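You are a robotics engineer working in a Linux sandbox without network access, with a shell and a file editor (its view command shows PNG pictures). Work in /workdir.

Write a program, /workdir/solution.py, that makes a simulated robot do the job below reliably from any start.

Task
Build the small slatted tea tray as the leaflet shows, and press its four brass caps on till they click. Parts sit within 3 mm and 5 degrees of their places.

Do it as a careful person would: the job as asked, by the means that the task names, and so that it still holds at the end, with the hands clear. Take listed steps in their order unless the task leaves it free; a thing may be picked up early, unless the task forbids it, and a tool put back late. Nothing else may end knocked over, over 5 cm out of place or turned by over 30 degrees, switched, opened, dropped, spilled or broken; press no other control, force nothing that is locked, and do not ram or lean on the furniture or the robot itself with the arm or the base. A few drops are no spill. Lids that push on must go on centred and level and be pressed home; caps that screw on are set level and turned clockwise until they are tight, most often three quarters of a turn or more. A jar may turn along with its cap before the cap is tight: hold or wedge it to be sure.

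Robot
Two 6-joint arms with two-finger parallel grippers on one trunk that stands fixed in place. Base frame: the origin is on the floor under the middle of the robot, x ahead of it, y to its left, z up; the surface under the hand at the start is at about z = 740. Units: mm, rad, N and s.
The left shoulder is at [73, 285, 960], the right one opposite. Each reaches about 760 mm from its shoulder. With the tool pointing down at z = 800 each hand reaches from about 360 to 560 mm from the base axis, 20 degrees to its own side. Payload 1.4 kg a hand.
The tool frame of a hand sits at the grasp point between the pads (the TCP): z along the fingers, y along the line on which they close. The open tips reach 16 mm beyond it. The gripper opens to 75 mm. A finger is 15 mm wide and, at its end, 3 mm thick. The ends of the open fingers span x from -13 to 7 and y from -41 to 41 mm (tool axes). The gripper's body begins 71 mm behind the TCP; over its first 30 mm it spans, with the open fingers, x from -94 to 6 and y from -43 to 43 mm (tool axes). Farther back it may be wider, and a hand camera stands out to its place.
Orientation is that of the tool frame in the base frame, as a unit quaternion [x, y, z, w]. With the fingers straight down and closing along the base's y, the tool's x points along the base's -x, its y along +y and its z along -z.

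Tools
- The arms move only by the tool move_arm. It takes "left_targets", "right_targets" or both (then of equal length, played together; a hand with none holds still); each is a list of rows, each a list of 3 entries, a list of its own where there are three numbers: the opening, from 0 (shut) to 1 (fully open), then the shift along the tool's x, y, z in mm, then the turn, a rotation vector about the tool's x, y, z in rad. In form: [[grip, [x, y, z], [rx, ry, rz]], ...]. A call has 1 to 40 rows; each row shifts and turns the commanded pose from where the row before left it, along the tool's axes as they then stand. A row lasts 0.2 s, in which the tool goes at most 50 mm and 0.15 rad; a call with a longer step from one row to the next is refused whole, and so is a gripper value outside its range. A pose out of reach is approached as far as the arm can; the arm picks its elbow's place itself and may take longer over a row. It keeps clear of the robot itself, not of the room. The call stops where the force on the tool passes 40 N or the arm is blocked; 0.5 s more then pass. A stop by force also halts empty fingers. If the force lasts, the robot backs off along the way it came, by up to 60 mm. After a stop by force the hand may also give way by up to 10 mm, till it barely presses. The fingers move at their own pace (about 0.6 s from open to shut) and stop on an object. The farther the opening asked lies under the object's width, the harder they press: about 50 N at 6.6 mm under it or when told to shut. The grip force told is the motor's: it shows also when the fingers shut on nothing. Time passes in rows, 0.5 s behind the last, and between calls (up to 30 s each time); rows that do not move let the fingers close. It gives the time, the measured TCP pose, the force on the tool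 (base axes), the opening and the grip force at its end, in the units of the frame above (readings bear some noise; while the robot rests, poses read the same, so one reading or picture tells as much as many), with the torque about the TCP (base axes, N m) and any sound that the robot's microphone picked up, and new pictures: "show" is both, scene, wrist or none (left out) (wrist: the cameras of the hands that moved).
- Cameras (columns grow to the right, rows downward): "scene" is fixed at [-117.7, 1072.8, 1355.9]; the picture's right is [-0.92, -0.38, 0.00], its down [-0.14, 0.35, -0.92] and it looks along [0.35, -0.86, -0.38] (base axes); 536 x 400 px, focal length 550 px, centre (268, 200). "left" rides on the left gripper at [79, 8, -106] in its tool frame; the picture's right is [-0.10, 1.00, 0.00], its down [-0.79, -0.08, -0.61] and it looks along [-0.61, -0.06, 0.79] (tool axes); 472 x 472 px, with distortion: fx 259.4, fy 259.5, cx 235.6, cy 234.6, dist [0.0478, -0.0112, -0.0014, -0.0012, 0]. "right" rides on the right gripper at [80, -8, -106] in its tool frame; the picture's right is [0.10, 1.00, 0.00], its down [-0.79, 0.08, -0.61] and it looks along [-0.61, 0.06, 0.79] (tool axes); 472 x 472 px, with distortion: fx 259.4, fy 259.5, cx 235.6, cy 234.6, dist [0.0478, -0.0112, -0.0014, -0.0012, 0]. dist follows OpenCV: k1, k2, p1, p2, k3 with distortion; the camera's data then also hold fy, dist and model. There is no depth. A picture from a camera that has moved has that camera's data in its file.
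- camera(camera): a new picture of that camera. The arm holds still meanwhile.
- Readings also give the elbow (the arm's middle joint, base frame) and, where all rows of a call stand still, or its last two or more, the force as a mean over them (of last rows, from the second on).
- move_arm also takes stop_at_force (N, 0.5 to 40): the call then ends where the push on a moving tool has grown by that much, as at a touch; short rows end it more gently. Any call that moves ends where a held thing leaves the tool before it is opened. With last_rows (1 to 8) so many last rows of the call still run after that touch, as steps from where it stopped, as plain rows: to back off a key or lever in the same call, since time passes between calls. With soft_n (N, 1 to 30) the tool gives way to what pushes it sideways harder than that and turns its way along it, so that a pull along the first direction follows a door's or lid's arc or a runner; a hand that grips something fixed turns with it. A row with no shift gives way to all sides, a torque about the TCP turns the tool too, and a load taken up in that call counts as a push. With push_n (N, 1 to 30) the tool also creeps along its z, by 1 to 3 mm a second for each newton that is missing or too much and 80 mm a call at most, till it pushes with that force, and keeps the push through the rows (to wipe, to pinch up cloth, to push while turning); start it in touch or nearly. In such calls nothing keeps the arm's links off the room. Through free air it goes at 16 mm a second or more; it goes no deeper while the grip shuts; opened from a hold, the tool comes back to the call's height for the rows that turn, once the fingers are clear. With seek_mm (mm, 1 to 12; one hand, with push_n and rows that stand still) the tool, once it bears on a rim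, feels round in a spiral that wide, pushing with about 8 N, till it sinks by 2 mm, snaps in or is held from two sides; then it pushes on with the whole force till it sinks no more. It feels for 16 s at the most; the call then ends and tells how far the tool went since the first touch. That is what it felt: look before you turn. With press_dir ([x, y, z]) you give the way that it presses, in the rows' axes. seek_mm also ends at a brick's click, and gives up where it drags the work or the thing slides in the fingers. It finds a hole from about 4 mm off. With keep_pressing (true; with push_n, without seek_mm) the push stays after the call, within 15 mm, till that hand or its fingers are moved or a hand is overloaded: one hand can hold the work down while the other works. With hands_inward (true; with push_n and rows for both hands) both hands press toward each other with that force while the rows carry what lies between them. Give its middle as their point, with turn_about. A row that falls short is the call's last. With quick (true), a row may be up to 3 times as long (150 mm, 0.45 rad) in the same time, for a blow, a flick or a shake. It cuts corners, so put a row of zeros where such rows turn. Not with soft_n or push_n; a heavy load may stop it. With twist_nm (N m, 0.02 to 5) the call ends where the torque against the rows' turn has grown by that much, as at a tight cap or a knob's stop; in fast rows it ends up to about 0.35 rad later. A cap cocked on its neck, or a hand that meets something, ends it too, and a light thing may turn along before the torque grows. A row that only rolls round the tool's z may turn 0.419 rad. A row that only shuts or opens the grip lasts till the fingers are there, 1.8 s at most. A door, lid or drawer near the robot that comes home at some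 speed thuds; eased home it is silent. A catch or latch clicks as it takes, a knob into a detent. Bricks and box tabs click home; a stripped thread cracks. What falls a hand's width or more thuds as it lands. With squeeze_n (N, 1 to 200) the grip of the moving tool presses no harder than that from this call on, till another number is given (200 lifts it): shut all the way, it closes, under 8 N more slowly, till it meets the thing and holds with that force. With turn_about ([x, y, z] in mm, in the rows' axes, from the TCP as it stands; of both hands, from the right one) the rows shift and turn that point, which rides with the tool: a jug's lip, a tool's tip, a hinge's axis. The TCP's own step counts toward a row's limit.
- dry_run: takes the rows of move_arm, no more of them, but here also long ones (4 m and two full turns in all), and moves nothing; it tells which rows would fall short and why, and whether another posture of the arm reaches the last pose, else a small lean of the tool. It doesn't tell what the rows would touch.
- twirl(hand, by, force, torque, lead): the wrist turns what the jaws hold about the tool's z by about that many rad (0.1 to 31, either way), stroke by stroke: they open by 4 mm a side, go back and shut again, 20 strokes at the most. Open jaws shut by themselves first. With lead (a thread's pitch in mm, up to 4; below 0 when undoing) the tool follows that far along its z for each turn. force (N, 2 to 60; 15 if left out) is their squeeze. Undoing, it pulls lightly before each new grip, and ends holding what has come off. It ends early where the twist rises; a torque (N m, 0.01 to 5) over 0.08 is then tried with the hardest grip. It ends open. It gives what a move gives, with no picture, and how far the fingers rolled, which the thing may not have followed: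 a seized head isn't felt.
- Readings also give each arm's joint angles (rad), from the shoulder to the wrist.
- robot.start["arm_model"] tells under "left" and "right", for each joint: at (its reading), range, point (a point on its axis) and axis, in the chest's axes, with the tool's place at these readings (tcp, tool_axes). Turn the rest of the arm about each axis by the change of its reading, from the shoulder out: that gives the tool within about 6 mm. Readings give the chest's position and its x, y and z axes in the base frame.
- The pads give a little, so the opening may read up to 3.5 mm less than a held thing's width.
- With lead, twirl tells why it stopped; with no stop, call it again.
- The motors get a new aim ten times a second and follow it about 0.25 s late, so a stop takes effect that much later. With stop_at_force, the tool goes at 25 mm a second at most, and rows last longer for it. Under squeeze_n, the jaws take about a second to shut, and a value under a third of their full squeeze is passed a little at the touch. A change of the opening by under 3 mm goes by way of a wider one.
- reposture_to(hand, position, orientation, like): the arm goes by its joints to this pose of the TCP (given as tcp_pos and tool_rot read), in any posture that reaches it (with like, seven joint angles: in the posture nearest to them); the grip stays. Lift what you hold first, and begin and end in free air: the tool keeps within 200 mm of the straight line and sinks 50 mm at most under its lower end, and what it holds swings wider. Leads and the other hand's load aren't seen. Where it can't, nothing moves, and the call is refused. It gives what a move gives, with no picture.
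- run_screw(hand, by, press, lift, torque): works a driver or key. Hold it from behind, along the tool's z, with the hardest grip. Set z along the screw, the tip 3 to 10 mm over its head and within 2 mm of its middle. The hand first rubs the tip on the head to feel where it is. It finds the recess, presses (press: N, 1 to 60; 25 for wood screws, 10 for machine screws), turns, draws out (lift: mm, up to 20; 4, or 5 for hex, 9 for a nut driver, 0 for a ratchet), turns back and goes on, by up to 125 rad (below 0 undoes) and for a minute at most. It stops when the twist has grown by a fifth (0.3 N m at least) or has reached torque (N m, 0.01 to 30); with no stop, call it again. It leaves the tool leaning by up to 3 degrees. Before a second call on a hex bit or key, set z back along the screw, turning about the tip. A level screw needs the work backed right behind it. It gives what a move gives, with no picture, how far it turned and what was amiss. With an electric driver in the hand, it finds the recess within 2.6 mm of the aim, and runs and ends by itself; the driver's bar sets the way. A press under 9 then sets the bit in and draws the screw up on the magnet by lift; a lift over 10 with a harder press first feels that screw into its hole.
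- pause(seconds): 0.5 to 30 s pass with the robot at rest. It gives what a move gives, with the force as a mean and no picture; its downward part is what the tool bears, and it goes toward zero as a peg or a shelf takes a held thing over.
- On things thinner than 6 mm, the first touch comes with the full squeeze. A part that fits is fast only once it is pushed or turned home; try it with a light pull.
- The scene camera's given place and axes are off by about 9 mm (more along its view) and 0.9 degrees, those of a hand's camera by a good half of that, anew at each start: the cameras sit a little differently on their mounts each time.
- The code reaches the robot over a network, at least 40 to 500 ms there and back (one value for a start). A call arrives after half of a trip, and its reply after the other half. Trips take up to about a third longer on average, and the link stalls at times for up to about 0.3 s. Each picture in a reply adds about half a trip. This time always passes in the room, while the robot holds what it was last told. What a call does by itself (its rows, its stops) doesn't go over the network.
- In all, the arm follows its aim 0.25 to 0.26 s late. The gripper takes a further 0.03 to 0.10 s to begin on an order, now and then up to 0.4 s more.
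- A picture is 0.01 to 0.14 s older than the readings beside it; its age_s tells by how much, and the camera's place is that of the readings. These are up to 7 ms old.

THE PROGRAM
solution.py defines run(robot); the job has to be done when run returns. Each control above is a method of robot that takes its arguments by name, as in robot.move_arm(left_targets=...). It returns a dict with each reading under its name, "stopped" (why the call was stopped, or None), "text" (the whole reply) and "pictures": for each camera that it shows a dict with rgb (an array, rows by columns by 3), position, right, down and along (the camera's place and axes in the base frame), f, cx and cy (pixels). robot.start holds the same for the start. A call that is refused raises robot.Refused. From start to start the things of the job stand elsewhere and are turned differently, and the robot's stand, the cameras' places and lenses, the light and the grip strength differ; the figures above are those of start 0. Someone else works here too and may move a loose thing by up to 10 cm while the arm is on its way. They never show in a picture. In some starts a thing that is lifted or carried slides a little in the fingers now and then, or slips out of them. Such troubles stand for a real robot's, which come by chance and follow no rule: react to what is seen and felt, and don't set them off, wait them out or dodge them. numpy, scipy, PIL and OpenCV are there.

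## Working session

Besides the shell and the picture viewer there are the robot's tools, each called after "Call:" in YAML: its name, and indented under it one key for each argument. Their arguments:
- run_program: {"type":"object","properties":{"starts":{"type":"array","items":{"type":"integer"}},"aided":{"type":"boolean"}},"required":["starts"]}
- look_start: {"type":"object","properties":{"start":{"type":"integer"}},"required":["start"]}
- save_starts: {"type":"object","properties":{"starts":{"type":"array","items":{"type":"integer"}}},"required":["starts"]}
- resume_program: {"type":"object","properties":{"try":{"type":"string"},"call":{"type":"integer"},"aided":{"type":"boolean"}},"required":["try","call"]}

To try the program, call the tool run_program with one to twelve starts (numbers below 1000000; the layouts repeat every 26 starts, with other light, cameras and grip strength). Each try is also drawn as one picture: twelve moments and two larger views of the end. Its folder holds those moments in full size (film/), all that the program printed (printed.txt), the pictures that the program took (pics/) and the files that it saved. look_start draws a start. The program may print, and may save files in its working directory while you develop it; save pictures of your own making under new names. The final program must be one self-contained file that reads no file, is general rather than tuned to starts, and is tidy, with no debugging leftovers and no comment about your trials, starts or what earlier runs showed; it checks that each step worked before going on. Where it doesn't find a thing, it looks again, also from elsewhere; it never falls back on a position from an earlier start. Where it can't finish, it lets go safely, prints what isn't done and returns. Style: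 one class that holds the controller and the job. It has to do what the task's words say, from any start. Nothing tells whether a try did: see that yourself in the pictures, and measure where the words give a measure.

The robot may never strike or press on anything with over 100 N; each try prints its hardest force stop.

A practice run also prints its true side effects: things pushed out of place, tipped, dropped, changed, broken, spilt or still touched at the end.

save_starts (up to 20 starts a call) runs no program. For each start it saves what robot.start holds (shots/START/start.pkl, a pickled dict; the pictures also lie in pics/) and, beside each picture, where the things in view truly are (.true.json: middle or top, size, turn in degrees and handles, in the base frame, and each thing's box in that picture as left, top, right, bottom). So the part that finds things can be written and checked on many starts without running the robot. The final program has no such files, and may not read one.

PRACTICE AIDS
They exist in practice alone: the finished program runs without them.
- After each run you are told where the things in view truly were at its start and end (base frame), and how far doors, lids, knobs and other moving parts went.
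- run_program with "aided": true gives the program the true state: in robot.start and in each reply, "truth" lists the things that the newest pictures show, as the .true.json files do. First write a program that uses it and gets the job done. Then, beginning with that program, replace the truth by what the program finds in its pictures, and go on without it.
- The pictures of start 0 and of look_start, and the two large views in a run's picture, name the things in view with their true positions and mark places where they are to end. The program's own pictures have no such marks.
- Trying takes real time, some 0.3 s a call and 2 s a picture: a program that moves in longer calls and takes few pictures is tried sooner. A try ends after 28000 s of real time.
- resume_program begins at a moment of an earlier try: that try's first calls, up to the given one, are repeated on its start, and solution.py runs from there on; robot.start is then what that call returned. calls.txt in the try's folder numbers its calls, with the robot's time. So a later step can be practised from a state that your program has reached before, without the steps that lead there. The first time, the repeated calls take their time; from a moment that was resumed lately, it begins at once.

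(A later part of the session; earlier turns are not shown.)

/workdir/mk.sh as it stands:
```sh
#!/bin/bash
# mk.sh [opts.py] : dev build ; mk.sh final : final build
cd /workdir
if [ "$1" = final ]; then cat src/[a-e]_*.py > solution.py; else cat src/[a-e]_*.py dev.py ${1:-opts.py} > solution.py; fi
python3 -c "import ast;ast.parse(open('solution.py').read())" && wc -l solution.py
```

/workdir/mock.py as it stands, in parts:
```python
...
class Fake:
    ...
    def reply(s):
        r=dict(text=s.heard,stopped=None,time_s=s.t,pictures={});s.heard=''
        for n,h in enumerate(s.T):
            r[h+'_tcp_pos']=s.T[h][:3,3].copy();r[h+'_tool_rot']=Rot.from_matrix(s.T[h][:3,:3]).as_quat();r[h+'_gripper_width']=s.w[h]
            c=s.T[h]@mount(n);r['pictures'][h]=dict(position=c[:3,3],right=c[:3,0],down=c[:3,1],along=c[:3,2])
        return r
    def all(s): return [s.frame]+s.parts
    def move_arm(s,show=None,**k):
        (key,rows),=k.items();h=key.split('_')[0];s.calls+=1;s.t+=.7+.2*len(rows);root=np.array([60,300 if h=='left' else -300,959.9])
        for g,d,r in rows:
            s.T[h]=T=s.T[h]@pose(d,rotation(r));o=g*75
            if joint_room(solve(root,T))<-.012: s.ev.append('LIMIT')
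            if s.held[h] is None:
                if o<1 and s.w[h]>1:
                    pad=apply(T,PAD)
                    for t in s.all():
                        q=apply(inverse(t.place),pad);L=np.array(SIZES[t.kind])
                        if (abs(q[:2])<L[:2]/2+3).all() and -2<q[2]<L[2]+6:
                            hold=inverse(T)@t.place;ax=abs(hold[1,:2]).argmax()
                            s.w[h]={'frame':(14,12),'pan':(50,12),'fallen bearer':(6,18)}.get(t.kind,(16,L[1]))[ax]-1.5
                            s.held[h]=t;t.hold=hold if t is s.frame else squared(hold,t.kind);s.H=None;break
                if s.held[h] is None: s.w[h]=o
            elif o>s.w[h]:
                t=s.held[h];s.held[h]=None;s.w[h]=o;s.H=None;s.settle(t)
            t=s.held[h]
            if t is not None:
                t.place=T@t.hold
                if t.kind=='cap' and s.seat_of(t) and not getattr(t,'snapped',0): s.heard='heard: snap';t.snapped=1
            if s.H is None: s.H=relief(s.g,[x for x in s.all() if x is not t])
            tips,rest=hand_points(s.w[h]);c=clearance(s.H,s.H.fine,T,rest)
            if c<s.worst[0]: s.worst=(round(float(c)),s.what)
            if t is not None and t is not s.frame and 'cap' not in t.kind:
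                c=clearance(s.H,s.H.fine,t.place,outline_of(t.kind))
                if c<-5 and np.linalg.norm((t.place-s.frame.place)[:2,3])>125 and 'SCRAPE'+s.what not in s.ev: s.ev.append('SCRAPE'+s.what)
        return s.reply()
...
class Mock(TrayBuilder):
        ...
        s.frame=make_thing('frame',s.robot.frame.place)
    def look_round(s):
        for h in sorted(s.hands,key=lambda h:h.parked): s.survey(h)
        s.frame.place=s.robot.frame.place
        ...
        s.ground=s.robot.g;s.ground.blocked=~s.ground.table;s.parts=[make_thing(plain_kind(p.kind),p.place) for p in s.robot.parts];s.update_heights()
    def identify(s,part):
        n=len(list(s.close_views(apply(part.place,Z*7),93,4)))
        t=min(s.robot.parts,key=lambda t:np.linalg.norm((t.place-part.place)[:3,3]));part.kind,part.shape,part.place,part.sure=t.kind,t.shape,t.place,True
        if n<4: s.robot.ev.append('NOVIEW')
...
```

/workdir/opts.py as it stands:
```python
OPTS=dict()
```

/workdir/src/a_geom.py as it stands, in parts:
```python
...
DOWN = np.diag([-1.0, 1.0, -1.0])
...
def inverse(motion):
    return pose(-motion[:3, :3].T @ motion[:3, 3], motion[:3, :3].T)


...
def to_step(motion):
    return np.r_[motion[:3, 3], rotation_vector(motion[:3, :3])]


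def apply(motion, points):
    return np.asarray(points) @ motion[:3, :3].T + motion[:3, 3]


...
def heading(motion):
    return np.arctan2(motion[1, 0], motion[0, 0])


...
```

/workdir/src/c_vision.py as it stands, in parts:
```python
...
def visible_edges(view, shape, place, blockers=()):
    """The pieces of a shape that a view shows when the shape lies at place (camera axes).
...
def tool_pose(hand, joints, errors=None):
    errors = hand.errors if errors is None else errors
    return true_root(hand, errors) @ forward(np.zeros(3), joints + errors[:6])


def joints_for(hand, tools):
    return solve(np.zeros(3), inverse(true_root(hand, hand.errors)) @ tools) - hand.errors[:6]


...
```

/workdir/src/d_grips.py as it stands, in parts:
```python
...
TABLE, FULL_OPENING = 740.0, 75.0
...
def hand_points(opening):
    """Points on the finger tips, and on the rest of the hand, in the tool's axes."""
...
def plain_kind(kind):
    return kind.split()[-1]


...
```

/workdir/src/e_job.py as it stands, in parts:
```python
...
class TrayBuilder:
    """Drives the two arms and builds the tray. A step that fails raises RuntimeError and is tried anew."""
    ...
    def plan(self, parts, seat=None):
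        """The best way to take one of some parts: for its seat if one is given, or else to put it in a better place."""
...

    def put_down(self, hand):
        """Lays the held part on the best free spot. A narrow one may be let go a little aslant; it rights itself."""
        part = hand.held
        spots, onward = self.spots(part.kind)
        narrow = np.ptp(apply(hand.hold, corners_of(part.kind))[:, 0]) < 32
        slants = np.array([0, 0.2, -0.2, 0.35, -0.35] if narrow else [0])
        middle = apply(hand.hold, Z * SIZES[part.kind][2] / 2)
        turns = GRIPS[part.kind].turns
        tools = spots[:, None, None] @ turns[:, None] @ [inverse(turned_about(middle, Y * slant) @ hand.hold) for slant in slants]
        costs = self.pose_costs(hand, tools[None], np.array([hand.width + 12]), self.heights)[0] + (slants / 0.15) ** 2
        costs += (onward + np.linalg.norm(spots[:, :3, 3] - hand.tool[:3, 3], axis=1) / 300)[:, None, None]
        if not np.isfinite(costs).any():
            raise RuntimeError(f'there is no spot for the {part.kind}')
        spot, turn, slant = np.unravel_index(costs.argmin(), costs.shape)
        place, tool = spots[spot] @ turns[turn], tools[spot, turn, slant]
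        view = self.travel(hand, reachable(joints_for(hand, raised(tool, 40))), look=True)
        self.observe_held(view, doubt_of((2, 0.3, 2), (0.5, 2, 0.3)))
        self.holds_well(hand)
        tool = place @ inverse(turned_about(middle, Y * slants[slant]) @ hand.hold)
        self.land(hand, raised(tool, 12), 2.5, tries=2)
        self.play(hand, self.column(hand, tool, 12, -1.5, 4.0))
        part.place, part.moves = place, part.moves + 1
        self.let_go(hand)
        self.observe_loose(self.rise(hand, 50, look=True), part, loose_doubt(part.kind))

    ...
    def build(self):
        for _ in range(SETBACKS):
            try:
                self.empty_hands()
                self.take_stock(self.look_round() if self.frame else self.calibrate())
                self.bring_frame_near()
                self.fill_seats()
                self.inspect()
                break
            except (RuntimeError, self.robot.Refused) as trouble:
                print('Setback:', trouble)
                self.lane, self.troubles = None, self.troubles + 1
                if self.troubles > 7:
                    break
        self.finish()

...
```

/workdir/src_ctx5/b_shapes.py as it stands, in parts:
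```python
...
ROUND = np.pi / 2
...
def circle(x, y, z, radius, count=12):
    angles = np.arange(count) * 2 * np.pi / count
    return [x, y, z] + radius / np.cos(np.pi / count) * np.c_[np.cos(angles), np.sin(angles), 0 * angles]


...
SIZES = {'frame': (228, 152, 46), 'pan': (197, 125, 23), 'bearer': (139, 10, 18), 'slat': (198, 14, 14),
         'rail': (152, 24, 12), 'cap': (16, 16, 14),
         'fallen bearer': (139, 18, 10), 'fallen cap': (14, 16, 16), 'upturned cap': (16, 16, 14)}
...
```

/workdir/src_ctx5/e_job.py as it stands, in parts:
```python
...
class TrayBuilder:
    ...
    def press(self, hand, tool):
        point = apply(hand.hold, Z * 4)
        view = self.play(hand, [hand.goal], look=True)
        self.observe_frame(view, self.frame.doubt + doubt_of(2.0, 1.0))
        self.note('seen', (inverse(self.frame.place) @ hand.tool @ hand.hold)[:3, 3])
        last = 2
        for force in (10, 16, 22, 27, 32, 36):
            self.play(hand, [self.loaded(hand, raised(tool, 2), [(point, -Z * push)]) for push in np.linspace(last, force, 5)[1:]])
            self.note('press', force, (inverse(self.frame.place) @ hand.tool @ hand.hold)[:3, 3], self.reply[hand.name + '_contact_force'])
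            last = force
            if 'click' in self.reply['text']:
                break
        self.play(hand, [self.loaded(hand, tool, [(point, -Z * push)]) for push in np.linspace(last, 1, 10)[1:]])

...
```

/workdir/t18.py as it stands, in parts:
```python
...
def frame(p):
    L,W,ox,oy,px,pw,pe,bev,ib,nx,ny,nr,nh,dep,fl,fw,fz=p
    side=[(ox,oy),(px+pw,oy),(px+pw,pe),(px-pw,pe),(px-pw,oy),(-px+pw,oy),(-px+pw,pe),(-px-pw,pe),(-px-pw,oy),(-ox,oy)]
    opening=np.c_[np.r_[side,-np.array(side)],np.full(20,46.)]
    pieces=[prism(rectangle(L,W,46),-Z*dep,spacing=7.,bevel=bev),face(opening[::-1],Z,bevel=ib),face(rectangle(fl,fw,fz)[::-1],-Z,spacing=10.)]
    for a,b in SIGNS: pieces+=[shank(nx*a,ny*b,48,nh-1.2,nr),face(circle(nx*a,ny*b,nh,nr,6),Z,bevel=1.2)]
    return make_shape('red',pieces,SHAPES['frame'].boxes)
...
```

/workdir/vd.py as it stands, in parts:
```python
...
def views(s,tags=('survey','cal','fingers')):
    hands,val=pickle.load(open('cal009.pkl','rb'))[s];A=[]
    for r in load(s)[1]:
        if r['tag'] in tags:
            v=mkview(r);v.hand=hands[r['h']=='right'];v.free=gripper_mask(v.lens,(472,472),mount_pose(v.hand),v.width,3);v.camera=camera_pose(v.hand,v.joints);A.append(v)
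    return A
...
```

```bash
cd /workdir && cat src/d_grips.py; cat opts.py
```

```text
# ---------------------------------------------------------------- grips and seats

TABLE, FULL_OPENING = 740.0, 75.0
STAND_FRONT, STAND_TOP = 165.0, 865.0
PAD = np.array([0.0, 0.0, 9.0])
LEANS = np.radians(np.arange(-36, 43, 6))
SIDES = np.radians([0, -8, 8, -16, 16, -24, 24, -32, 32, -40, 40, -48, 48])

# Where the pads may take a part: x, y, the turn of the tool, the width there, the tips' height, and a price.
HOLDS = {'frame': [(x, y, 0, 12, 30, 0) for x in (-30, 0, 30) for y in (-70, 70)]
         + [(x, 0, ROUND, 14, 30, 0.5) for x in (-107, 107)],
         'pan': [(0, 0, 0, 12, 8, 0), (0, 0, ROUND, 50, 8, 0.3)],
         'bearer': [(0, 0, 0, 10, 5, 0), (-21, 0, 0, 10, 5, 0.2), (-42, 0, 0, 10, 5, 1), (21, 0, 0, 10, 5, 2),
                    (-60, 0, 0, 10, 4, 8)],
         'slat': [(-25, 0, 0, 14, 7, 0), (-40, 0, 0, 14, 7, 0.5), (-75, 0, 0, 14, 7, 2.5), (0, 0, 0, 14, 7, 1.5),
                  (35, 0, 0, 14, 7, 4)],
         'rail': [(0, 0, 0, 24, 3, 0), (-20, 0, 0, 24, 3, 0.4), (20, 0, 0, 24, 3, 1)],
         'cap': [(0, 0, 0, 16, 4, 0)],
         'fallen bearer': [(0, 7, ROUND, 6, 1.5, 0), (0, 7, -ROUND, 6, 1.5, 0)]
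         + [(x, 0, turn, 18, 2, 0) for x in (-40, 0, 40) for turn in (0, np.pi)],
         'fallen cap': [(2, 0, 0, 16, 2, 0), (2, 0, np.pi, 16, 2, 0)],
         'upturned cap': [(0, 0, 0, 16, 3, 0)]}


def hand_points(opening):
    """Points on the finger tips, and on the rest of the hand, in the tool's axes."""
    tips = [(5, 1.5, 14.3), (-8.4, 1.5, 11.4), (6, 5, 0), (-18, 3, 0)]
    fingers = [(6, 7.5, -14), (-30, 5, -14), (6, 16, -36), (-22, 13, -36), (-49, 10, -36), (6, 27, -61), (-32, 24, -61),
               (-70, 20, -61)]
    tips, fingers = [np.vstack([(np.array(points) + Y * opening / 2) * (1, sign, 1) for sign in (1, -1)])
                     for points in (tips, fingers)]
    body = [(x, y, -71) for x in (6, -27, -61, -94) for y in (-50, -17, 17, 50)]
    camera = [(x, y, z) for x, z in ((50, -100), (96, -93), (110, -111)) for y in (-30, 0, 30)]
    return tips, np.vstack([fingers, body, camera])


def gripping_pose(x, y, turn, width, tip_height, lean, side):
    """The tool's pose in the axes of a part. With a lean to the side the part rolls into the closing pads."""
    attitude = rotation(rotation(Z * turn)[:, 0] * side) @ tool_attitude(turn, lean)
    lowest = (hand_points(opening_for(width, side))[0] @ attitude.T)[:, 2].min()
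    height = max(tip_height - 9 * abs(np.sin(side)), 1.5) - lowest
    pad = attitude @ PAD
    inward = rotation(Z * turn)[:, 1] * np.tan(side) * (tip_height + 4 - height - pad[2])
    return pose(np.r_[(np.array([x, y, 0]) - pad + inward)[:2], height], attitude)


def opening_for(width, side=0.0):
    return width + 14 - 2 * abs(np.sin(side))


def grips_of(kind):
    """All grips on a kind of part. Their tool poses are indexed by grip, lean to the side, and turn of the part.

    A part that lies the wrong way is turned with a grip that leans far one way now, and the other way afterwards.
    """
    count = 24 if SHAPES[kind].axis[2] ** 2 > 0.5 else 1 if kind in TURNED else 2
    turns = np.array([flat_pose(0, 0, 0, yaw) for yaw in np.arange(count) * 2 * np.pi / count])
    sides = SIDES[:1] if kind in ('frame', 'pan') else SIDES
    holds = [(hold, lean) for hold in HOLDS[kind] for lean in LEANS]
    tools = np.array([[turns @ gripping_pose(*hold[:5], lean, side) for side in sides] for hold, lean in holds])
    grips = Record(tools=tools, turns=turns, sides=sides, widths=np.array([hold[3] for hold, _ in holds], float),
                   prices=np.array([hold[5] + ((lean - 0.05) / 0.4) ** 2 for hold, lean in holds]))
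    if kind in TURNED:
        after = (inverse(TURNED[kind][1]) @ tools[:, 0, 0])[:, 2, :3]
        lean = np.arctan2(-after[:, 0], -after[:, 2])
        excess = np.maximum(lean - LEANS[-1], LEANS[0] - lean)
        grips.turning = np.where((excess < 0.35) & (np.abs(after[:, 1]) < 0.1), (excess / 0.15) ** 2, np.inf)
    return grips


GRIPS = {kind: grips_of(kind) for kind in HOLDS}


def make_seats():
    """The places of the parts in the frame, in the leaflet's order; entry is how far above its seat a part goes in.

    The outer slats come first: between the wall and a neighbour there is no room to open the fingers.
    """
    seats = [('pan', 0, 0, 7.5, 0, 38.5)]
    seats += [('bearer', x, 0, 23, ROUND, 23) for x in (POCKET_X, -POCKET_X)]
    seats += [('slat', 0, y, 32, 0, 14) for y in np.array([-2.5, 2.5, -1.5, 1.5, -0.5, 0.5]) * SLAT_PITCH]
    seats += [('rail', x, 0, RIM_HEIGHT, ROUND, 20) for x in (PIN_X, -PIN_X)]
    seats += [('cap', PIN_X * a, PIN_Y * b, RIM_HEIGHT + 12, 0, 8) for a, b in SIGNS]
    return [Record(kind=kind, place=flat_pose(x, y, z, yaw), entry=entry, filled=False)
            for kind, x, y, z, yaw, entry in seats]


def tray_shape(seats):
    """The frame with the parts that are in it."""
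    bare = SHAPES['frame']
    shapes = [bare] + [moved(SHAPES[seat.kind], seat.place) for seat in seats if seat.filled]
    return make_shape(bare.colour, [shape.pieces for shape in shapes if shape.colour == bare.colour],
                      np.vstack([shape.boxes for shape in shapes]), vivid=bare.vivid)


# The ways in which a part seen from afar may turn out to lie, each with a turn about the vertical.
LIES = {'cap': [('cap', 0), ('upturned cap', 0)] + [('fallen cap', yaw) for yaw in np.arange(12) * np.pi / 6],
        'bearer': [('bearer', 0), ('fallen bearer', 0), ('fallen bearer', np.pi)]}


def plain_kind(kind):
    return kind.split()[-1]


# How a part is felt into its seat, stage by stage. One bottom corner, the toe, leads. A stage gives the toe's offset
# from the seat's mouth (along, across, up), the part's roll and pitch in degrees, the force that the toe is to exert
# (along, across, up) and that of the other end (across, up). A tilted part has room to spare in a tight opening.
STIR = [(x, y, -2, 0, 0, 0, 0, -0.4, 0, -0.4) for x, y in ((0, 0), (2.5, 0), (0, 2.5), (-3, 0), (0, -2.5), (2.5, 0), (0, 0))]
ENTRIES = {'pan': [(0, 0, -4, 0, 0, 0, 0, 0, 0, 0), (0, 0, -12, 0, 0, 0, 0, -0.5, 0, -0.5)],
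           'bearer': [(-2.7, -3, -4.6, 20, 4, 0, 0, 0, 0, 0),
                      (-2.7, -3, -4.6, 20, 4, 0, 0, -0.7, 0, 0),
                      (1.5, -2.5, -4.6, 20, 4, 0, 0, -0.7, 0, 0),
                      (1.5, -2.5, -4.6, 20, 3, 1.7, 0, -0.7, 0, 0),
                      (1.5, -2.5, -4.6, 20, 0, 1.7, 0, -0.7, 0, -0.7),
                      (0.5, -0.5, -4.6, 20, 0, 0.7, 2.2, -0.8, 0.5, -0.8),
                      (0, -0.5, -4.6, 17, 0, 0.3, 0.7, -0.8, 2.4, -0.8),
                      (0, 0, -5, 12, 0, 0, 2, -0.8, 1, -0.8),
                      (0, 0, -5.5, 7, 0, 0, 1, -0.8, 2.2, -0.8),
                      (0, 0, -7, 0, 0, 0, 1.2, -1, 1.2, -1),
                      (0, 0, -11, 0, 0, 0, 0, -0.7, 0, -0.7)],
           'slat': [(-3.5, 0, -4.5, 0, 3, 0, 0, 0, 0, 0),
                    (1, 0, -4.5, 0, 2.5, 0.8, 0, 0, 0, 0),
                    (1, 0, -5, 0, 0, 0.8, 0, -0.3, 0, -0.3),
                    (0, 0, -8, 0, 0, 0, 0, -0.4, 0, -0.4),
                    (0, 2.5, -9, 0, 0, 0, 0.3, -0.4, 0.3, -0.4),
                    (0, -2.5, -10, 0, 0, 0, -0.3, -0.4, -0.3, -0.4),
                    (0, 0, -14, 0, 0, 0, 0, -0.8, 0, -0.8)],
           'rail': STIR + [(0, 0, -11, 0, 0, 0, 0, -0.7, 0, -0.7)],
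           'cap': STIR + [(0, 0, -4, 0, 0, 0, 0, -0.8, 0, -0.8)]}
ENTERED = {'pan': 7.0, 'bearer': 5.5, 'slat': 10.5, 'rail': 5.5, 'cap': 2.0}
AIMS = [(0, 0), (0, 0), (1.5, 0), (-1.5, 0), (0, 1.2), (0, -1.2), (2.8, 0), (-2.8, 0)]


def corners_of(kind):
    length, width, height = SIZES[kind]
    return np.vstack([rectangle(length / 2, width / 2, z) for z in (0, height)])


def outline_of(kind):
    corners = corners_of(kind)
    return np.vstack([np.linspace(a, b, 9) for a, b in zip(corners[:4], corners[[1, 2, 3, 0]])])


def levelled(place):
    return flat_pose(*place[:3, 3], heading(place))


def grasping_pose(place, tool):
    """The tool's pose for a grip on a part that may lie aslant: level, at the part's height there."""
    level = levelled(place)
    return raised(level @ tool, apply(place, tool[:3, 3] * (1, 1, 0))[2] - level[2, 3])


def squared(hold, kind):
    """How a part that lay so in the tool's axes sits once the pads have closed on it."""
    height = SIZES[kind][2]
    middle, across = apply(hold, Z * height / 2), hold[1, :3]
    if len(GRIPS[kind].turns) > 2:
        hold = hold @ flat_pose(0, 0, 0, np.arctan2(-across[0], across[1]))
    axis = hold[:3, np.abs(hold[1, :2]).argmax()]
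    axis = axis * np.sign(axis[1])
    matrix = rotation(unit(np.cross(axis, Y)) * np.arccos(min(axis[1], 1))) @ hold[:3, :3]
    return pose(middle * (1, 0, 1) - matrix[:, 2] * height / 2, matrix)


def turned_about(point, turn):
    return pose(point, rotation(turn)) @ pose(-point)


def relief(ground, things):
    """How high everything on the table stands: as it is, and broadened for sparse points to be checked against."""
    fine = (TABLE + np.maximum(ground.boards * BOARD[2], ground.rise)).astype(np.float32)
    fine[:, :max(0, int((STAND_FRONT - ground.low[0]) / CELL))] = STAND_TOP
    for thing in things:
        for low, high in thing.shape.boxes:
            corners = apply(thing.place, np.array(np.meshgrid(*zip(low, high))).reshape(3, -1).T)
            outline = cv2.convexHull(np.round((corners[:, :2] - ground.low) / CELL).astype(np.int32))
            top = cv2.fillConvexPoly(np.zeros_like(fine), outline, float(corners[:, 2].max()))
            np.maximum(fine, top, out=fine)
    return Record(low=ground.low, fine=fine, broad=cv2.dilate(fine, disc(20)))


def clearance(heights, layer, tools, points):
    """How far the lowest of some points that ride with the tool stays above a layer of the relief."""
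    moved = np.swapaxes(tools[..., :3, :3] @ points.T + tools[..., :3, 3:], -1, -2)
    return (moved[..., 2] - cells(heights, layer, moved)).min(-1)


def level_spots(ground, taken, kind, random, count=120):
    """Some places where a part would lie flat, on the table or on a board, clear of the cells that are taken."""
    length, width, _ = SIZES[kind]
    x, y, yaw = random.uniform((STAND_FRONT + 40, -450, -np.pi), (580, 450, np.pi), (6000, 3)).T[..., None]
    along, across = np.reshape(np.meshgrid(*[np.linspace(-size / 2, size / 2, int(size / 12) + 2)
                                             for size in (length, width)]), (2, -1))
    points = np.stack([x + along * np.cos(yaw) - across * np.sin(yaw), y + along * np.sin(yaw) + across * np.cos(yaw)], -1)
    boards = cv2.blur(ground.boards.astype(np.float32), (11, 11))
    under = cells(ground, boards, points)
    level = (under.min(1) > 0.99) | (under.max(1) < 0.01)
    free = ~cells(ground, cv2.dilate(taken.astype(np.uint8), disc(36)), points).any(1)
    return np.array([flat_pose(x[index, 0], y[index, 0], TABLE + BOARD[2] * under[index, 0], yaw[index, 0])
                     for index in np.flatnonzero(level & free)[:count]]).reshape(-1, 4, 4)


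def sliding_ways(ground, start, random, count=40):
    """Some ways to slide the frame to the robot's front past the boards, each with the least gap on it."""
    length, width, _ = SIZES['frame']
    walls = (ground.boards | ground.other | ~ground.table) & ~covered(ground, start, length + 4, width + 4)
    room, outline = cv2.distanceTransform((~walls).astype(np.uint8), cv2.DIST_L2, 3) * CELL, outline_of('frame')
    ways = []
    for x, y, turn in random.uniform((360, -90, -0.7), (490, 90, 0.7), (6000, 3)):
        goal = flat_pose(x, y, start[2, 3], heading(start) + turn)
        if len(ways) < count and cells(ground, room, apply(goal, outline)).min() > 0:
            way = between(start, goal, 7)
            ways.append((way, min(cells(ground, room, apply(place, outline)).min() for place in way[1:])))
            ways = [(way, gap) for way, gap in ways if gap > 0]
    return ways
OPTS=dict()
```

```bash
cd /workdir && cp dev.py dev_old.py && cat > dev.py <<'EOF'


# ================================================================ DEV ONLY
import pickle, time as _t, traceback, builtins
np.set_printoptions(precision=1, suppress=True, linewidth=200)
LOG = open('log.txt', 'w')
D = Record(job=None, n=0, calls=0, views=[], opts={}, fits=[], odd=set(), setbacks=0, truth=None, tries={})
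def log(*a):
    t = D.job.reply['time_s'] if D.job and D.job.reply else 0
    builtins.print(f'[{D.calls} {t:.0f}s]', *a, file=LOG, flush=True)
def print(*a, **k):
    log('PRINT', *a)
    if a and a[0] == 'Setback:':
        D.setbacks += 1
        import sys
        log('   at', ' < '.join(f'{f.name}:{f.lineno}' for f in traceback.extract_tb(sys.exc_info()[2])[::-1] if f.name not in ('g', 'f')))
    builtins.print(*a, **k)
def fmt(step): return f'{step[:3]} {np.degrees(step[3:])}'
def overlay(v, items):
    S = 2
    im = cv2.resize(np.clip(v.image[..., ::-1], 0, 255).astype(np.uint8), None, fx=S, fy=S, interpolation=cv2.INTER_CUBIC)
    for it in items:
        e = visible_edges(v, *it)
        for u, o in zip(e.pixels, e.outline):
            cv2.circle(im, tuple(((u + .5) * S * 16 - 8).astype(int)), 12, (0, 255, 0) if o else (255, 255, 0), -1, cv2.LINE_AA, 4)
    return im[:700]
def truth_near(kind, place):
    best = None
    mid = apply(place, Z * (33 if kind == 'frame' else SIZES[kind][2] / 2))
    for t in (D.truth or []):
        if plain_kind(kind) in t['name'] and 'board' not in t['name'] and 'centre' in t:
            d = mid - t['centre']
            if best is None or np.linalg.norm(d) < np.linalg.norm(best[0]): best = d, t
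    return best
def vs_truth(kind, place):
    b = truth_near(kind, place)
    return '' if b is None else f'| err {b[0]}'
_observe = TrayBuilder.observe
def observe(view, thing, doubt, others, needed, widenings=(1, 2)):
    before = thing.place
    f = _observe(view, thing, doubt, others, needed, widenings)
    import sys
    who = sys._getframe(1).f_code.co_name
    if hasattr(view, 'n') and who != 'examine':
        bl = [(inverse(view.camera @ f.place) @ o.place, o.shape.boxes) for o in others]
        if who != 'identify':
            view.items.append((thing.shape, f.place, bl))
            if not D.opts.get('quiet'): cv2.imwrite(f'v{view.n:03d}.jpg', overlay(view, view.items), [1, 85])
            log(f'  v{view.n} {who[8:] or who} {thing.kind} mer {f.merit:.2f} sup {f.support:.2f} col {f.colour:.2f} n {f.seen:.0f} moved', fmt(to_step(inverse(before) @ view.camera @ f.place)), 'sd', np.sqrt(np.diag(f.doubt))[:3], vs_truth(thing.kind, view.camera @ f.place), '' if f.good else 'BAD')
        D.fits.append(Record(n=view.n, who=who, kind=thing.kind, before=before, place=view.camera @ f.place, doubt=doubt, others=[(o.kind if hasattr(o, 'kind') else 'frame', o.place) for o in others], merit=f.merit, filled=[s.filled for s in D.job.seats], errors=view.hand.errors))
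    return f
TrayBuilder.observe = staticmethod(observe)
_view = TrayBuilder.view
def view(self, hand):
    v = _view(self, hand); D.n += 1; v.n = D.n; v.items = []
    D.truth = self.reply.get('truth')
    D.views.append(Record(n=v.n, png=cv2.imencode('.png', self.reply['pictures'][hand.name]['rgb'])[1], lens=v.lens, joints=v.joints, width=v.width, hand=hand.number, truth=D.truth, call=D.calls))
    return v
TrayBuilder.view = view
def wrap(name, before=None, after=None):
    f = getattr(TrayBuilder, name)
    def g(self, *a, **k):
        if before: before(self, *a, **k)
        r = f(self, *a, **k)
        if after: after(self, r, *a, **k)
        return r
    setattr(TrayBuilder, name, g)
def a_play(s, r, hand, path, look=False, **k):
    if D.opts.get('moves') and s.heights is not None:
        g = tool_pose(hand, hand.goal)
        log(f'    play {len(path)} z {g[2,3]-TABLE:.1f} off', hand.tool[:3, 3] - g[:3, 3], 'q', (hand.joints - hand.goal) * 1e3, 'F', np.round(s.reply[hand.name + '_contact_force']), 'w', hand.width)
wrap('play', after=a_play)
def a_stock(s, r, *a):
    log('STOCK', ' '.join(f'{p.kind}{np.round(p.place[:3,3]).astype(int).tolist()}:{p.score:.2f}' for p in s.parts))
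    log('frame', s.frame.place[:3, 3], np.degrees(heading(s.frame.place)).round(1))
    dump()
wrap('take_stock', after=a_stock)
def b_grasp(s, plan):
    A = plan.tool[:3, :3]
    log(f'GRASP {plan.part.kind} {plan.hand.name} cost {plan.costs.min() if hasattr(plan, "costs") else 0:.1f} direct {getattr(plan, "direct", None)} at', plan.part.place[:3, 3], 'tool', plan.tool[:3, 3], 'lean', np.degrees(np.arcsin(A[2, 0])).round(), 'side', np.degrees(np.arcsin(A[2, 1])).round())
wrap('grasp', before=b_grasp, after=lambda s, r, plan: log('  closed', plan.hand.width, 'hold', fmt(to_step(inverse(plan.tool @ np.eye(4)) @ inverse(plan.hand.hold)))))
wrap('pick', after=lambda s, r, plan: log('  picked', r, 'tips', apply(inverse(plan.hand.hold), hand_points(plan.hand.width)[0])[:, 2].min().round(1)))
wrap('insert', before=lambda s, hand, seat, mouth: log('INSERT', seat.kind, seat.place[:3, 3], 'q', np.round(joints_for(hand, s.frame.place @ mouth @ inverse(hand.hold)), 2).tolist()), after=lambda s, r, *a: log('  inserted', r))
def a_enter(s, r, hand, mouth, aim, attempt):
    D.tries[hand.held.kind] = D.tries.get(hand.held.kind, 0) + 1
    log(f'  enter {hand.held.kind} #{attempt} shift', r[0], f'depth {r[1]:.1f}', 'F', np.round(s.reply[hand.name + '_contact_force']))
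wrap('enter', after=a_enter)
wrap('press', after=lambda s, r, hand, *a: log('  press', r))
wrap('release', before=lambda s, hand, seat: log('  release at', fmt(to_step(inverse(s.frame.place @ seat.place) @ hand.tool @ hand.hold))))
wrap('identify', after=lambda s, r, part: log('IDENTIFY', part.kind, part.place[:3, 3], np.degrees(heading(part.place)).round(), vs_truth(part.kind, part.place)))
wrap('put_down', before=lambda s, hand: log('PUT DOWN', hand.held.kind))
wrap('drag', before=lambda s, plan: log('DRAG to', plan.goal[:3, 3], np.degrees(heading(plan.goal)).round()))
wrap('shows', after=lambda s, r, view, seat: log('  shows', seat.kind, seat.place[:3, 3], r))
wrap('mark', after=lambda s, r, seat, filled: log('MARK', seat.kind, seat.place[:3, 3], filled))
wrap('regain', before=lambda s, hand: log('REGAIN'))
wrap('look_round', before=lambda s: log('LOOK ROUND'))
class Spy:
    def __init__(s, r): s.r = r; s.start = r.start; s.Refused = r.Refused
    def __getattr__(s, n):
        def f(**k):
            D.calls += 1
            r = getattr(s.r, n)(**k)
            odd = [l for l in r['text'].splitlines() if not l.startswith(('left_', 'right_', 'time_s', 'chest', 'stopped')) and 'picture' not in l and 'joints allow' not in l]
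            odd = [l for l in odd if l not in D.odd or 'heard' in l]; D.odd.update(odd)
            if odd and n == 'move_arm': log('TEXT', ' | '.join(odd)[:200])
            if r.get('stopped'): log('STOP', n, r['stopped'])
            if n != 'move_arm': log('call', n, r['text'][:100].replace('\n', ' | '))
            return r
        return f
def dump():
    j = D.job
    hands = [Record(**{k: v for k, v in vars(h).items() if k != 'held'}) for h in j.hands]
    pickle.dump(dict(views=D.views, fits=D.fits, hands=hands), open('views.pkl', 'wb'))
def run(robot):
    global SETBACKS
    D.opts = OPTS
    SETBACKS = OPTS.get('setbacks', SETBACKS)
    D.job = job = TrayBuilder(Spy(robot))
    try:
        OPTS.get('main', TrayBuilder.build)(job)
    except Exception:
        log(traceback.format_exc()); builtins.print(traceback.format_exc()[-200:])
    dump()
    import resource; log('MEM', resource.getrusage(0).ru_maxrss // 1024, 'cpu', round(_t.process_time()))
    print('filled', ''.join(s.kind[0] if s.filled else '-' for s in job.seats), job.reply['time_s'], D.calls, D.tries)
EOF
echo "OPTS=dict(setbacks=4)" > opts.py; ./mk.sh; cat mock.py | head -80; ls runs | tail -5
```

```text
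1968 solution.py
exec(open('off.py').read());exec(open('world.py').read())
from scipy.spatial.transform import Rotation as Rot
import traceback
FRICTION=FRICTION*0;STIFFNESS=STIFFNESS*1e3
LENS=Record(fx=259.4,fy=259.5,cx=235.6,cy=234.6,dist=np.array([0.0478,-0.0112,-0.0014,-0.0012,0]))
def mount(n):
    s=1-2*n;r=unit(np.array([-.1*s,1,0]));a=unit(np.array([-.61,-.06*s,.79]));r=unit(r-a*(r@a));return pose((79.5,8*s,-106),np.array([r,np.cross(a,r),a]).T)
def surface(g,p): return TABLE+8*cells(g,g.boards,p)
class Fake:
    class Refused(Exception): pass
    def __init__(s,i):
        w=trueworld(i);s.g=w.ground;s.t=0;s.ev=[];s.calls=0
        s.frame=make_thing('frame',w.frame.place);s.parts=[]
        for p in w.parts:
            k=p.kind
            if k=='cap' and p.tilt>45: k='upturned cap' if p.tilt>135 else 'fallen cap'
            s.parts.append(make_thing(k,p.place))
        s.seats=make_seats()
        s.T={'left':pose((274,-13,973),DOWN),'right':pose((280,-277,971),DOWN)};s.w={'left':75.,'right':75.};s.held={'left':None,'right':None};s.heard=''
        s.start=s.reply();s.start['chest position']=[0,0,959.9];s.worst=(99,'');s.H=None
    def reply(s):
        r=dict(text=s.heard,stopped=None,time_s=s.t,pictures={});s.heard=''
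        for n,h in enumerate(s.T):
            r[h+'_tcp_pos']=s.T[h][:3,3].copy();r[h+'_tool_rot']=Rot.from_matrix(s.T[h][:3,:3]).as_quat();r[h+'_gripper_width']=s.w[h]
            c=s.T[h]@mount(n);r['pictures'][h]=dict(position=c[:3,3],right=c[:3,0],down=c[:3,1],along=c[:3,2])
        return r
    def all(s): return [s.frame]+s.parts
    def move_arm(s,show=None,**k):
        (key,rows),=k.items();h=key.split('_')[0];s.calls+=1;s.t+=.7+.2*len(rows);root=np.array([60,300 if h=='left' else -300,959.9])
        for g,d,r in rows:
            s.T[h]=T=s.T[h]@pose(d,rotation(r));o=g*75
            if joint_room(solve(root,T))<-.012: s.ev.append('LIMIT')
            if s.held[h] is None:
                if o<1 and s.w[h]>1:
                    pad=apply(T,PAD)
                    for t in s.all():
                        q=apply(inverse(t.place),pad);L=np.array(SIZES[t.kind])
                        if (abs(q[:2])<L[:2]/2+3).all() and -2<q[2]<L[2]+6:
                            hold=inverse(T)@t.place;ax=abs(hold[1,:2]).argmax()
                            s.w[h]={'frame':(14,12),'pan':(50,12),'fallen bearer':(6,18)}.get(t.kind,(16,L[1]))[ax]-1.5
                            s.held[h]=t;t.hold=hold if t is s.frame else squared(hold,t.kind);s.H=None;break
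                if s.held[h] is None: s.w[h]=o
            elif o>s.w[h]:
                t=s.held[h];s.held[h]=None;s.w[h]=o;s.H=None;s.settle(t)
            t=s.held[h]
            if t is not None:
                t.place=T@t.hold
                if t.kind=='cap' and s.seat_of(t) and not getattr(t,'snapped',0): s.heard='heard: snap';t.snapped=1
            if s.H is None: s.H=relief(s.g,[x for x in s.all() if x is not t])
            tips,rest=hand_points(s.w[h]);c=clearance(s.H,s.H.fine,T,rest)
            if c<s.worst[0]: s.worst=(round(float(c)),s.what)
            if t is not None and t is not s.frame and 'cap' not in t.kind:
                c=clearance(s.H,s.H.fine,t.place,outline_of(t.kind))
                if c<-5 and np.linalg.norm((t.place-s.frame.place)[:2,3])>125 and 'SCRAPE'+s.what not in s.ev: s.ev.append('SCRAPE'+s.what)
        return s.reply()
    def seat_of(s,t):
        for seat in s.seats:
            if seat.kind==t.kind and np.linalg.norm((s.frame.place@seat.place-t.place)[:3,3])<3.5: return seat
    def settle(s,t):
        seat=s.seat_of(t)
        if seat:
            seat.filled=True;s.parts=[p for p in s.parts if p is not t];s.frame.shape=tray_shape(s.seats);return
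        if t is not s.frame:
            if t.kind in TURNED and t.place[2,2]<.7: t.kind,q=TURNED[t.kind];t.shape=SHAPES[t.kind];t.place=t.place@q
            if t.place[2,2]<.9: s.ev.append('TILT')
        t.place=levelled(t.place);z=surface(s.g,t.place[:3,3])
        if abs(z-t.place[2,3])>5: s.ev.append(f'DROP{t.place[2,3]-z:.0f}')
        t.place[2,3]=z
        if t is s.frame and (covered(s.g,t.place,228,152)&s.g.boards).sum()>20: s.ev.append('ONBOARD')
class Mock(TrayBuilder):
    def view(s,hand):
        v=Record(hand=hand,lens=LENS,joints=hand.joints,width=hand.width,camera=camera_pose(hand,hand.joints));v.free=gripper_mask(LENS,(472,472),mount_pose(hand),v.width,3);return v
    def calibrate(s):
        for h in s.hands: h.trim*=0
        for h in s.hands: s.park(h)
        s.frame=make_thing('frame',s.robot.frame.place)
    def look_round(s):
        for h in sorted(s.hands,key=lambda h:h.parked): s.survey(h)
        s.frame.place=s.robot.frame.place
    def take_stock(s,v):
022_start8
023_start5
023_start8
024_start6
024_start8
```

Call:
run_program:
  starts: [2,8,22]
  aided: true

```text
start 2: the program ran to its end; ended at 594 s after 189 calls; force stops 0; side effects: none; picture: runs/025_start2/film.png
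truly, at the start (base frame, mm): tea tray frame middle [455.0, 8.0, 773.0], turned -82.0 degrees; small drip pan middle [539.0, -333.0, 759.0], turned -149.0 degrees; tray slat middle [265.0, 270.0, 755.0], turned -90.0 degrees; tray slat middle [308.0, 270.0, 755.0], turned -90.0 degrees; tray slat middle [351.0, 270.0, 755.0], turned -90.0 degrees; tray slat middle [394.0, 270.0, 755.0], turned -90.0 degrees; tray slat middle [437.0, 270.0, 755.0], turned -90.0 degrees; tray slat middle [480.0, 270.0, 755.0], turned -90.0 degrees; notched bearer middle [523.0, 270.0, 757.0], turned -90.0 degrees; end rail middle [408.0, -168.0, 754.0], turned 161.0 degrees; notched bearer middle [626.0, 304.0, 754.0], turned 29.0 degrees; end rail middle [308.0, -302.0, 754.0], turned -92.0 degrees; brass cap middle [374.0, -356.0, 755.0], turned 31.0 degrees; brass cap middle [258.0, -284.0, 755.0], turned 92.0 degrees; brass cap middle [257.0, -24.0, 747.0], turned 116.0 degrees; brass cap middle [276.0, -76.0, 747.0], turned -14.0 degrees
truly, at the end (base frame, mm): tea tray frame middle [455.0, 10.0, 773.0], turned -81.0 degrees; small drip pan middle [452.0, -1.0, 794.0], turned -86.0 degrees; tray slat middle [265.0, 270.0, 755.0], turned -90.0 degrees; tray slat middle [308.0, 270.0, 755.0], turned -90.0 degrees; tray slat middle [351.0, 270.0, 755.0], turned -90.0 degrees; tray slat middle [394.0, 270.0, 755.0], turned -90.0 degrees; tray slat middle [437.0, 270.0, 755.0], turned -90.0 degrees; tray slat middle [480.0, 270.0, 755.0], turned -90.0 degrees; notched bearer middle [523.0, 270.0, 757.0], turned -90.0 degrees; end rail middle [408.0, -168.0, 754.0], turned 161.0 degrees; notched bearer middle [626.0, 304.0, 754.0], turned 29.0 degrees; end rail middle [308.0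, -302.0, 754.0], turned -92.0 degrees; brass cap middle [374.0, -356.0, 755.0], turned 31.0 degrees; brass cap middle [258.0, -284.0, 755.0], turned 92.0 degrees; brass cap middle [257.0, -24.0, 747.0], turned 116.0 degrees; brass cap middle [276.0, -76.0, 747.0], turned -14.0 degrees
Setback: the frame is not where it was
Setback: no hand can take a slat to its seat
Setback: the frame is not where it was
While putting down: there is no spot for the pan
Setback: no pan is in sight
Not done. Still to be set in: pan, bearer, bearer, slat, slat, slat, slat, slat, slat, rail, rail, cap, cap, cap, cap
filled --------------- 594.1 189 {'pan': 6}

start 8: the program ran to its end; ended at 1786 s after 618 calls; force stops 0; side effects: none; picture: runs/025_start8/film.png
truly, at the start (base frame, mm): tea tray frame middle [401.0, 5.0, 773.0], turned 125.0 degrees; small drip pan middle [540.0, -260.0, 759.0], turned -90.0 degrees; tray slat middle [315.0, 270.0, 755.0], turned -90.0 degrees; tray slat middle [358.0, 270.0, 755.0], turned -90.0 degrees; tray slat middle [401.0, 270.0, 755.0], turned -90.0 degrees; tray slat middle [444.0, 270.0, 755.0], turned -90.0 degrees; tray slat middle [487.0, 270.0, 755.0], turned -90.0 degrees; tray slat middle [530.0, 270.0, 755.0], turned -90.0 degrees; notched bearer middle [579.0, 45.0, 749.0], turned -86.0 degrees; end rail middle [440.0, -234.0, 754.0], turned -94.0 degrees; notched bearer middle [630.0, 354.0, 757.0], turned -89.0 degrees; end rail middle [379.0, -260.0, 754.0], turned -90.0 degrees; brass cap middle [434.0, -403.0, 747.0], turned -40.0 degrees; brass cap middle [330.0, -407.0, 747.0], turned -140.0 degrees; brass cap middle [346.0, -257.0, 755.0], turned -81.0 degrees; brass cap middle [281.0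, -402.0, 747.0], turned -109.0 degrees
truly, at the end (base frame, mm): tea tray frame middle [404.0, 8.0, 773.0], turned 124.0 degrees; small drip pan middle [402.0, 8.0, 759.0], turned -56.0 degrees; tray slat middle [361.0, -21.0, 779.0], turned 124.0 degrees; tray slat middle [430.0, 26.0, 779.0], turned 124.0 degrees; tray slat middle [378.0, -8.0, 779.0], turned 124.0 degrees; tray slat middle [412.0, 15.0, 779.0], turned 124.0 degrees; tray slat middle [395.0, 3.0, 779.0], turned 124.0 degrees; tray slat middle [447.0, 38.0, 779.0], turned 124.0 degrees; notched bearer middle [370.0, 58.0, 772.0], turned 34.0 degrees; end rail middle [344.0, 97.0, 792.0], turned -146.0 degrees; notched bearer middle [438.0, -42.0, 772.0], turned -146.0 degrees; end rail middle [463.0, -81.0, 792.0], turned -146.0 degrees; brass cap middle [507.0, -51.0, 805.0], turned -125.0 degrees; brass cap middle [387.0, 126.0, 805.0], turned -91.0 degrees; brass cap middle [421.0, -110.0, 805.0], turned -151.0 degrees; brass cap middle [301.0, 68.0, 805.0], turned -130.0 degrees
Setback: the cap does not go in
Setback: a cap has come off
Setback: no cap is in sight
Setback: the fallen cap is not where it was
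Not done. Still to be set in: cap
filled pbbssssssrr-ccc 1786.0 618 {'pan': 1, 'bearer': 3, 'slat': 6, 'rail': 2, 'cap': 20}

start 22: the program ran to its end; ended at 1594 s after 607 calls; force stops 0; side effects: none; picture: runs/025_start22/film.png
truly, at the start (base frame, mm): tea tray frame middle [490.0, 5.0, 773.0], turned -90.0 degrees; small drip pan middle [566.0, -350.0, 759.0], turned 80.0 degrees; tray slat middle [313.0, 304.0, 755.0], turned -91.0 degrees; tray slat middle [358.0, 270.0, 755.0], turned -90.0 degrees; tray slat middle [401.0, 270.0, 755.0], turned -90.0 degrees; tray slat middle [585.0, 255.0, 755.0], turned 88.0 degrees; tray slat middle [484.0, 235.0, 755.0], turned -91.0 degrees; tray slat middle [625.0, 169.0, 755.0], turned -87.0 degrees; notched bearer middle [546.0, 369.0, 757.0], turned -90.0 degrees; end rail middle [433.0, -260.0, 754.0], turned -90.0 degrees; notched bearer middle [685.0, 340.0, 753.0], turned -151.0 degrees; end rail middle [379.0, -260.0, 754.0], turned -90.0 degrees; brass cap middle [385.0, 12.0, 747.0], turned 71.0 degrees; brass cap middle [503.0, -206.0, 755.0], turned 168.0 degrees; brass cap middle [326.0, -410.0, 747.0], turned 91.0 degrees; brass cap middle [368.0, -470.0, 747.0], turned 16.0 degrees
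truly, at the end (base frame, mm): tea tray frame middle [383.0, -6.0, 773.0], turned -96.0 degrees; small drip pan middle [382.0, -6.0, 759.0], turned -96.0 degrees; tray slat middle [436.0, -11.0, 779.0], turned 84.0 degrees; tray slat middle [415.0, -9.0, 779.0], turned 84.0 degrees; tray slat middle [331.0, 0.0, 779.0], turned 84.0 degrees; tray slat middle [353.0, -2.0, 779.0], turned -96.0 degrees; tray slat middle [394.0, -7.0, 779.0], turned 84.0 degrees; tray slat middle [373.0, -5.0, 779.0], turned -96.0 degrees; notched bearer middle [390.0, 54.0, 772.0], turned -6.0 degrees; end rail middle [394.0, 100.0, 792.0], turned 174.0 degrees; notched bearer middle [377.0, -66.0, 772.0], turned 174.0 degrees; end rail middle [372.0, -112.0, 792.0], turned 174.0 degrees; brass cap middle [342.0, 106.0, 805.0], turned -80.0 degrees; brass cap middle [320.0, -107.0, 805.0], turned 73.0 degrees; brass cap middle [424.0, -118.0, 805.0], turned -20.0 degrees; brass cap middle [446.0, 95.0, 805.0], turned 55.0 degrees
Setback: the slat is not where it was
Setback: the fingers closed to 0.0 mm on the slat
Setback: the cap does not go in
The tray is built.
filled pbbssssssrrcccc 1594.1 607 {'pan': 1, 'bearer': 5, 'slat': 6, 'rail': 2, 'cap': 16}
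```

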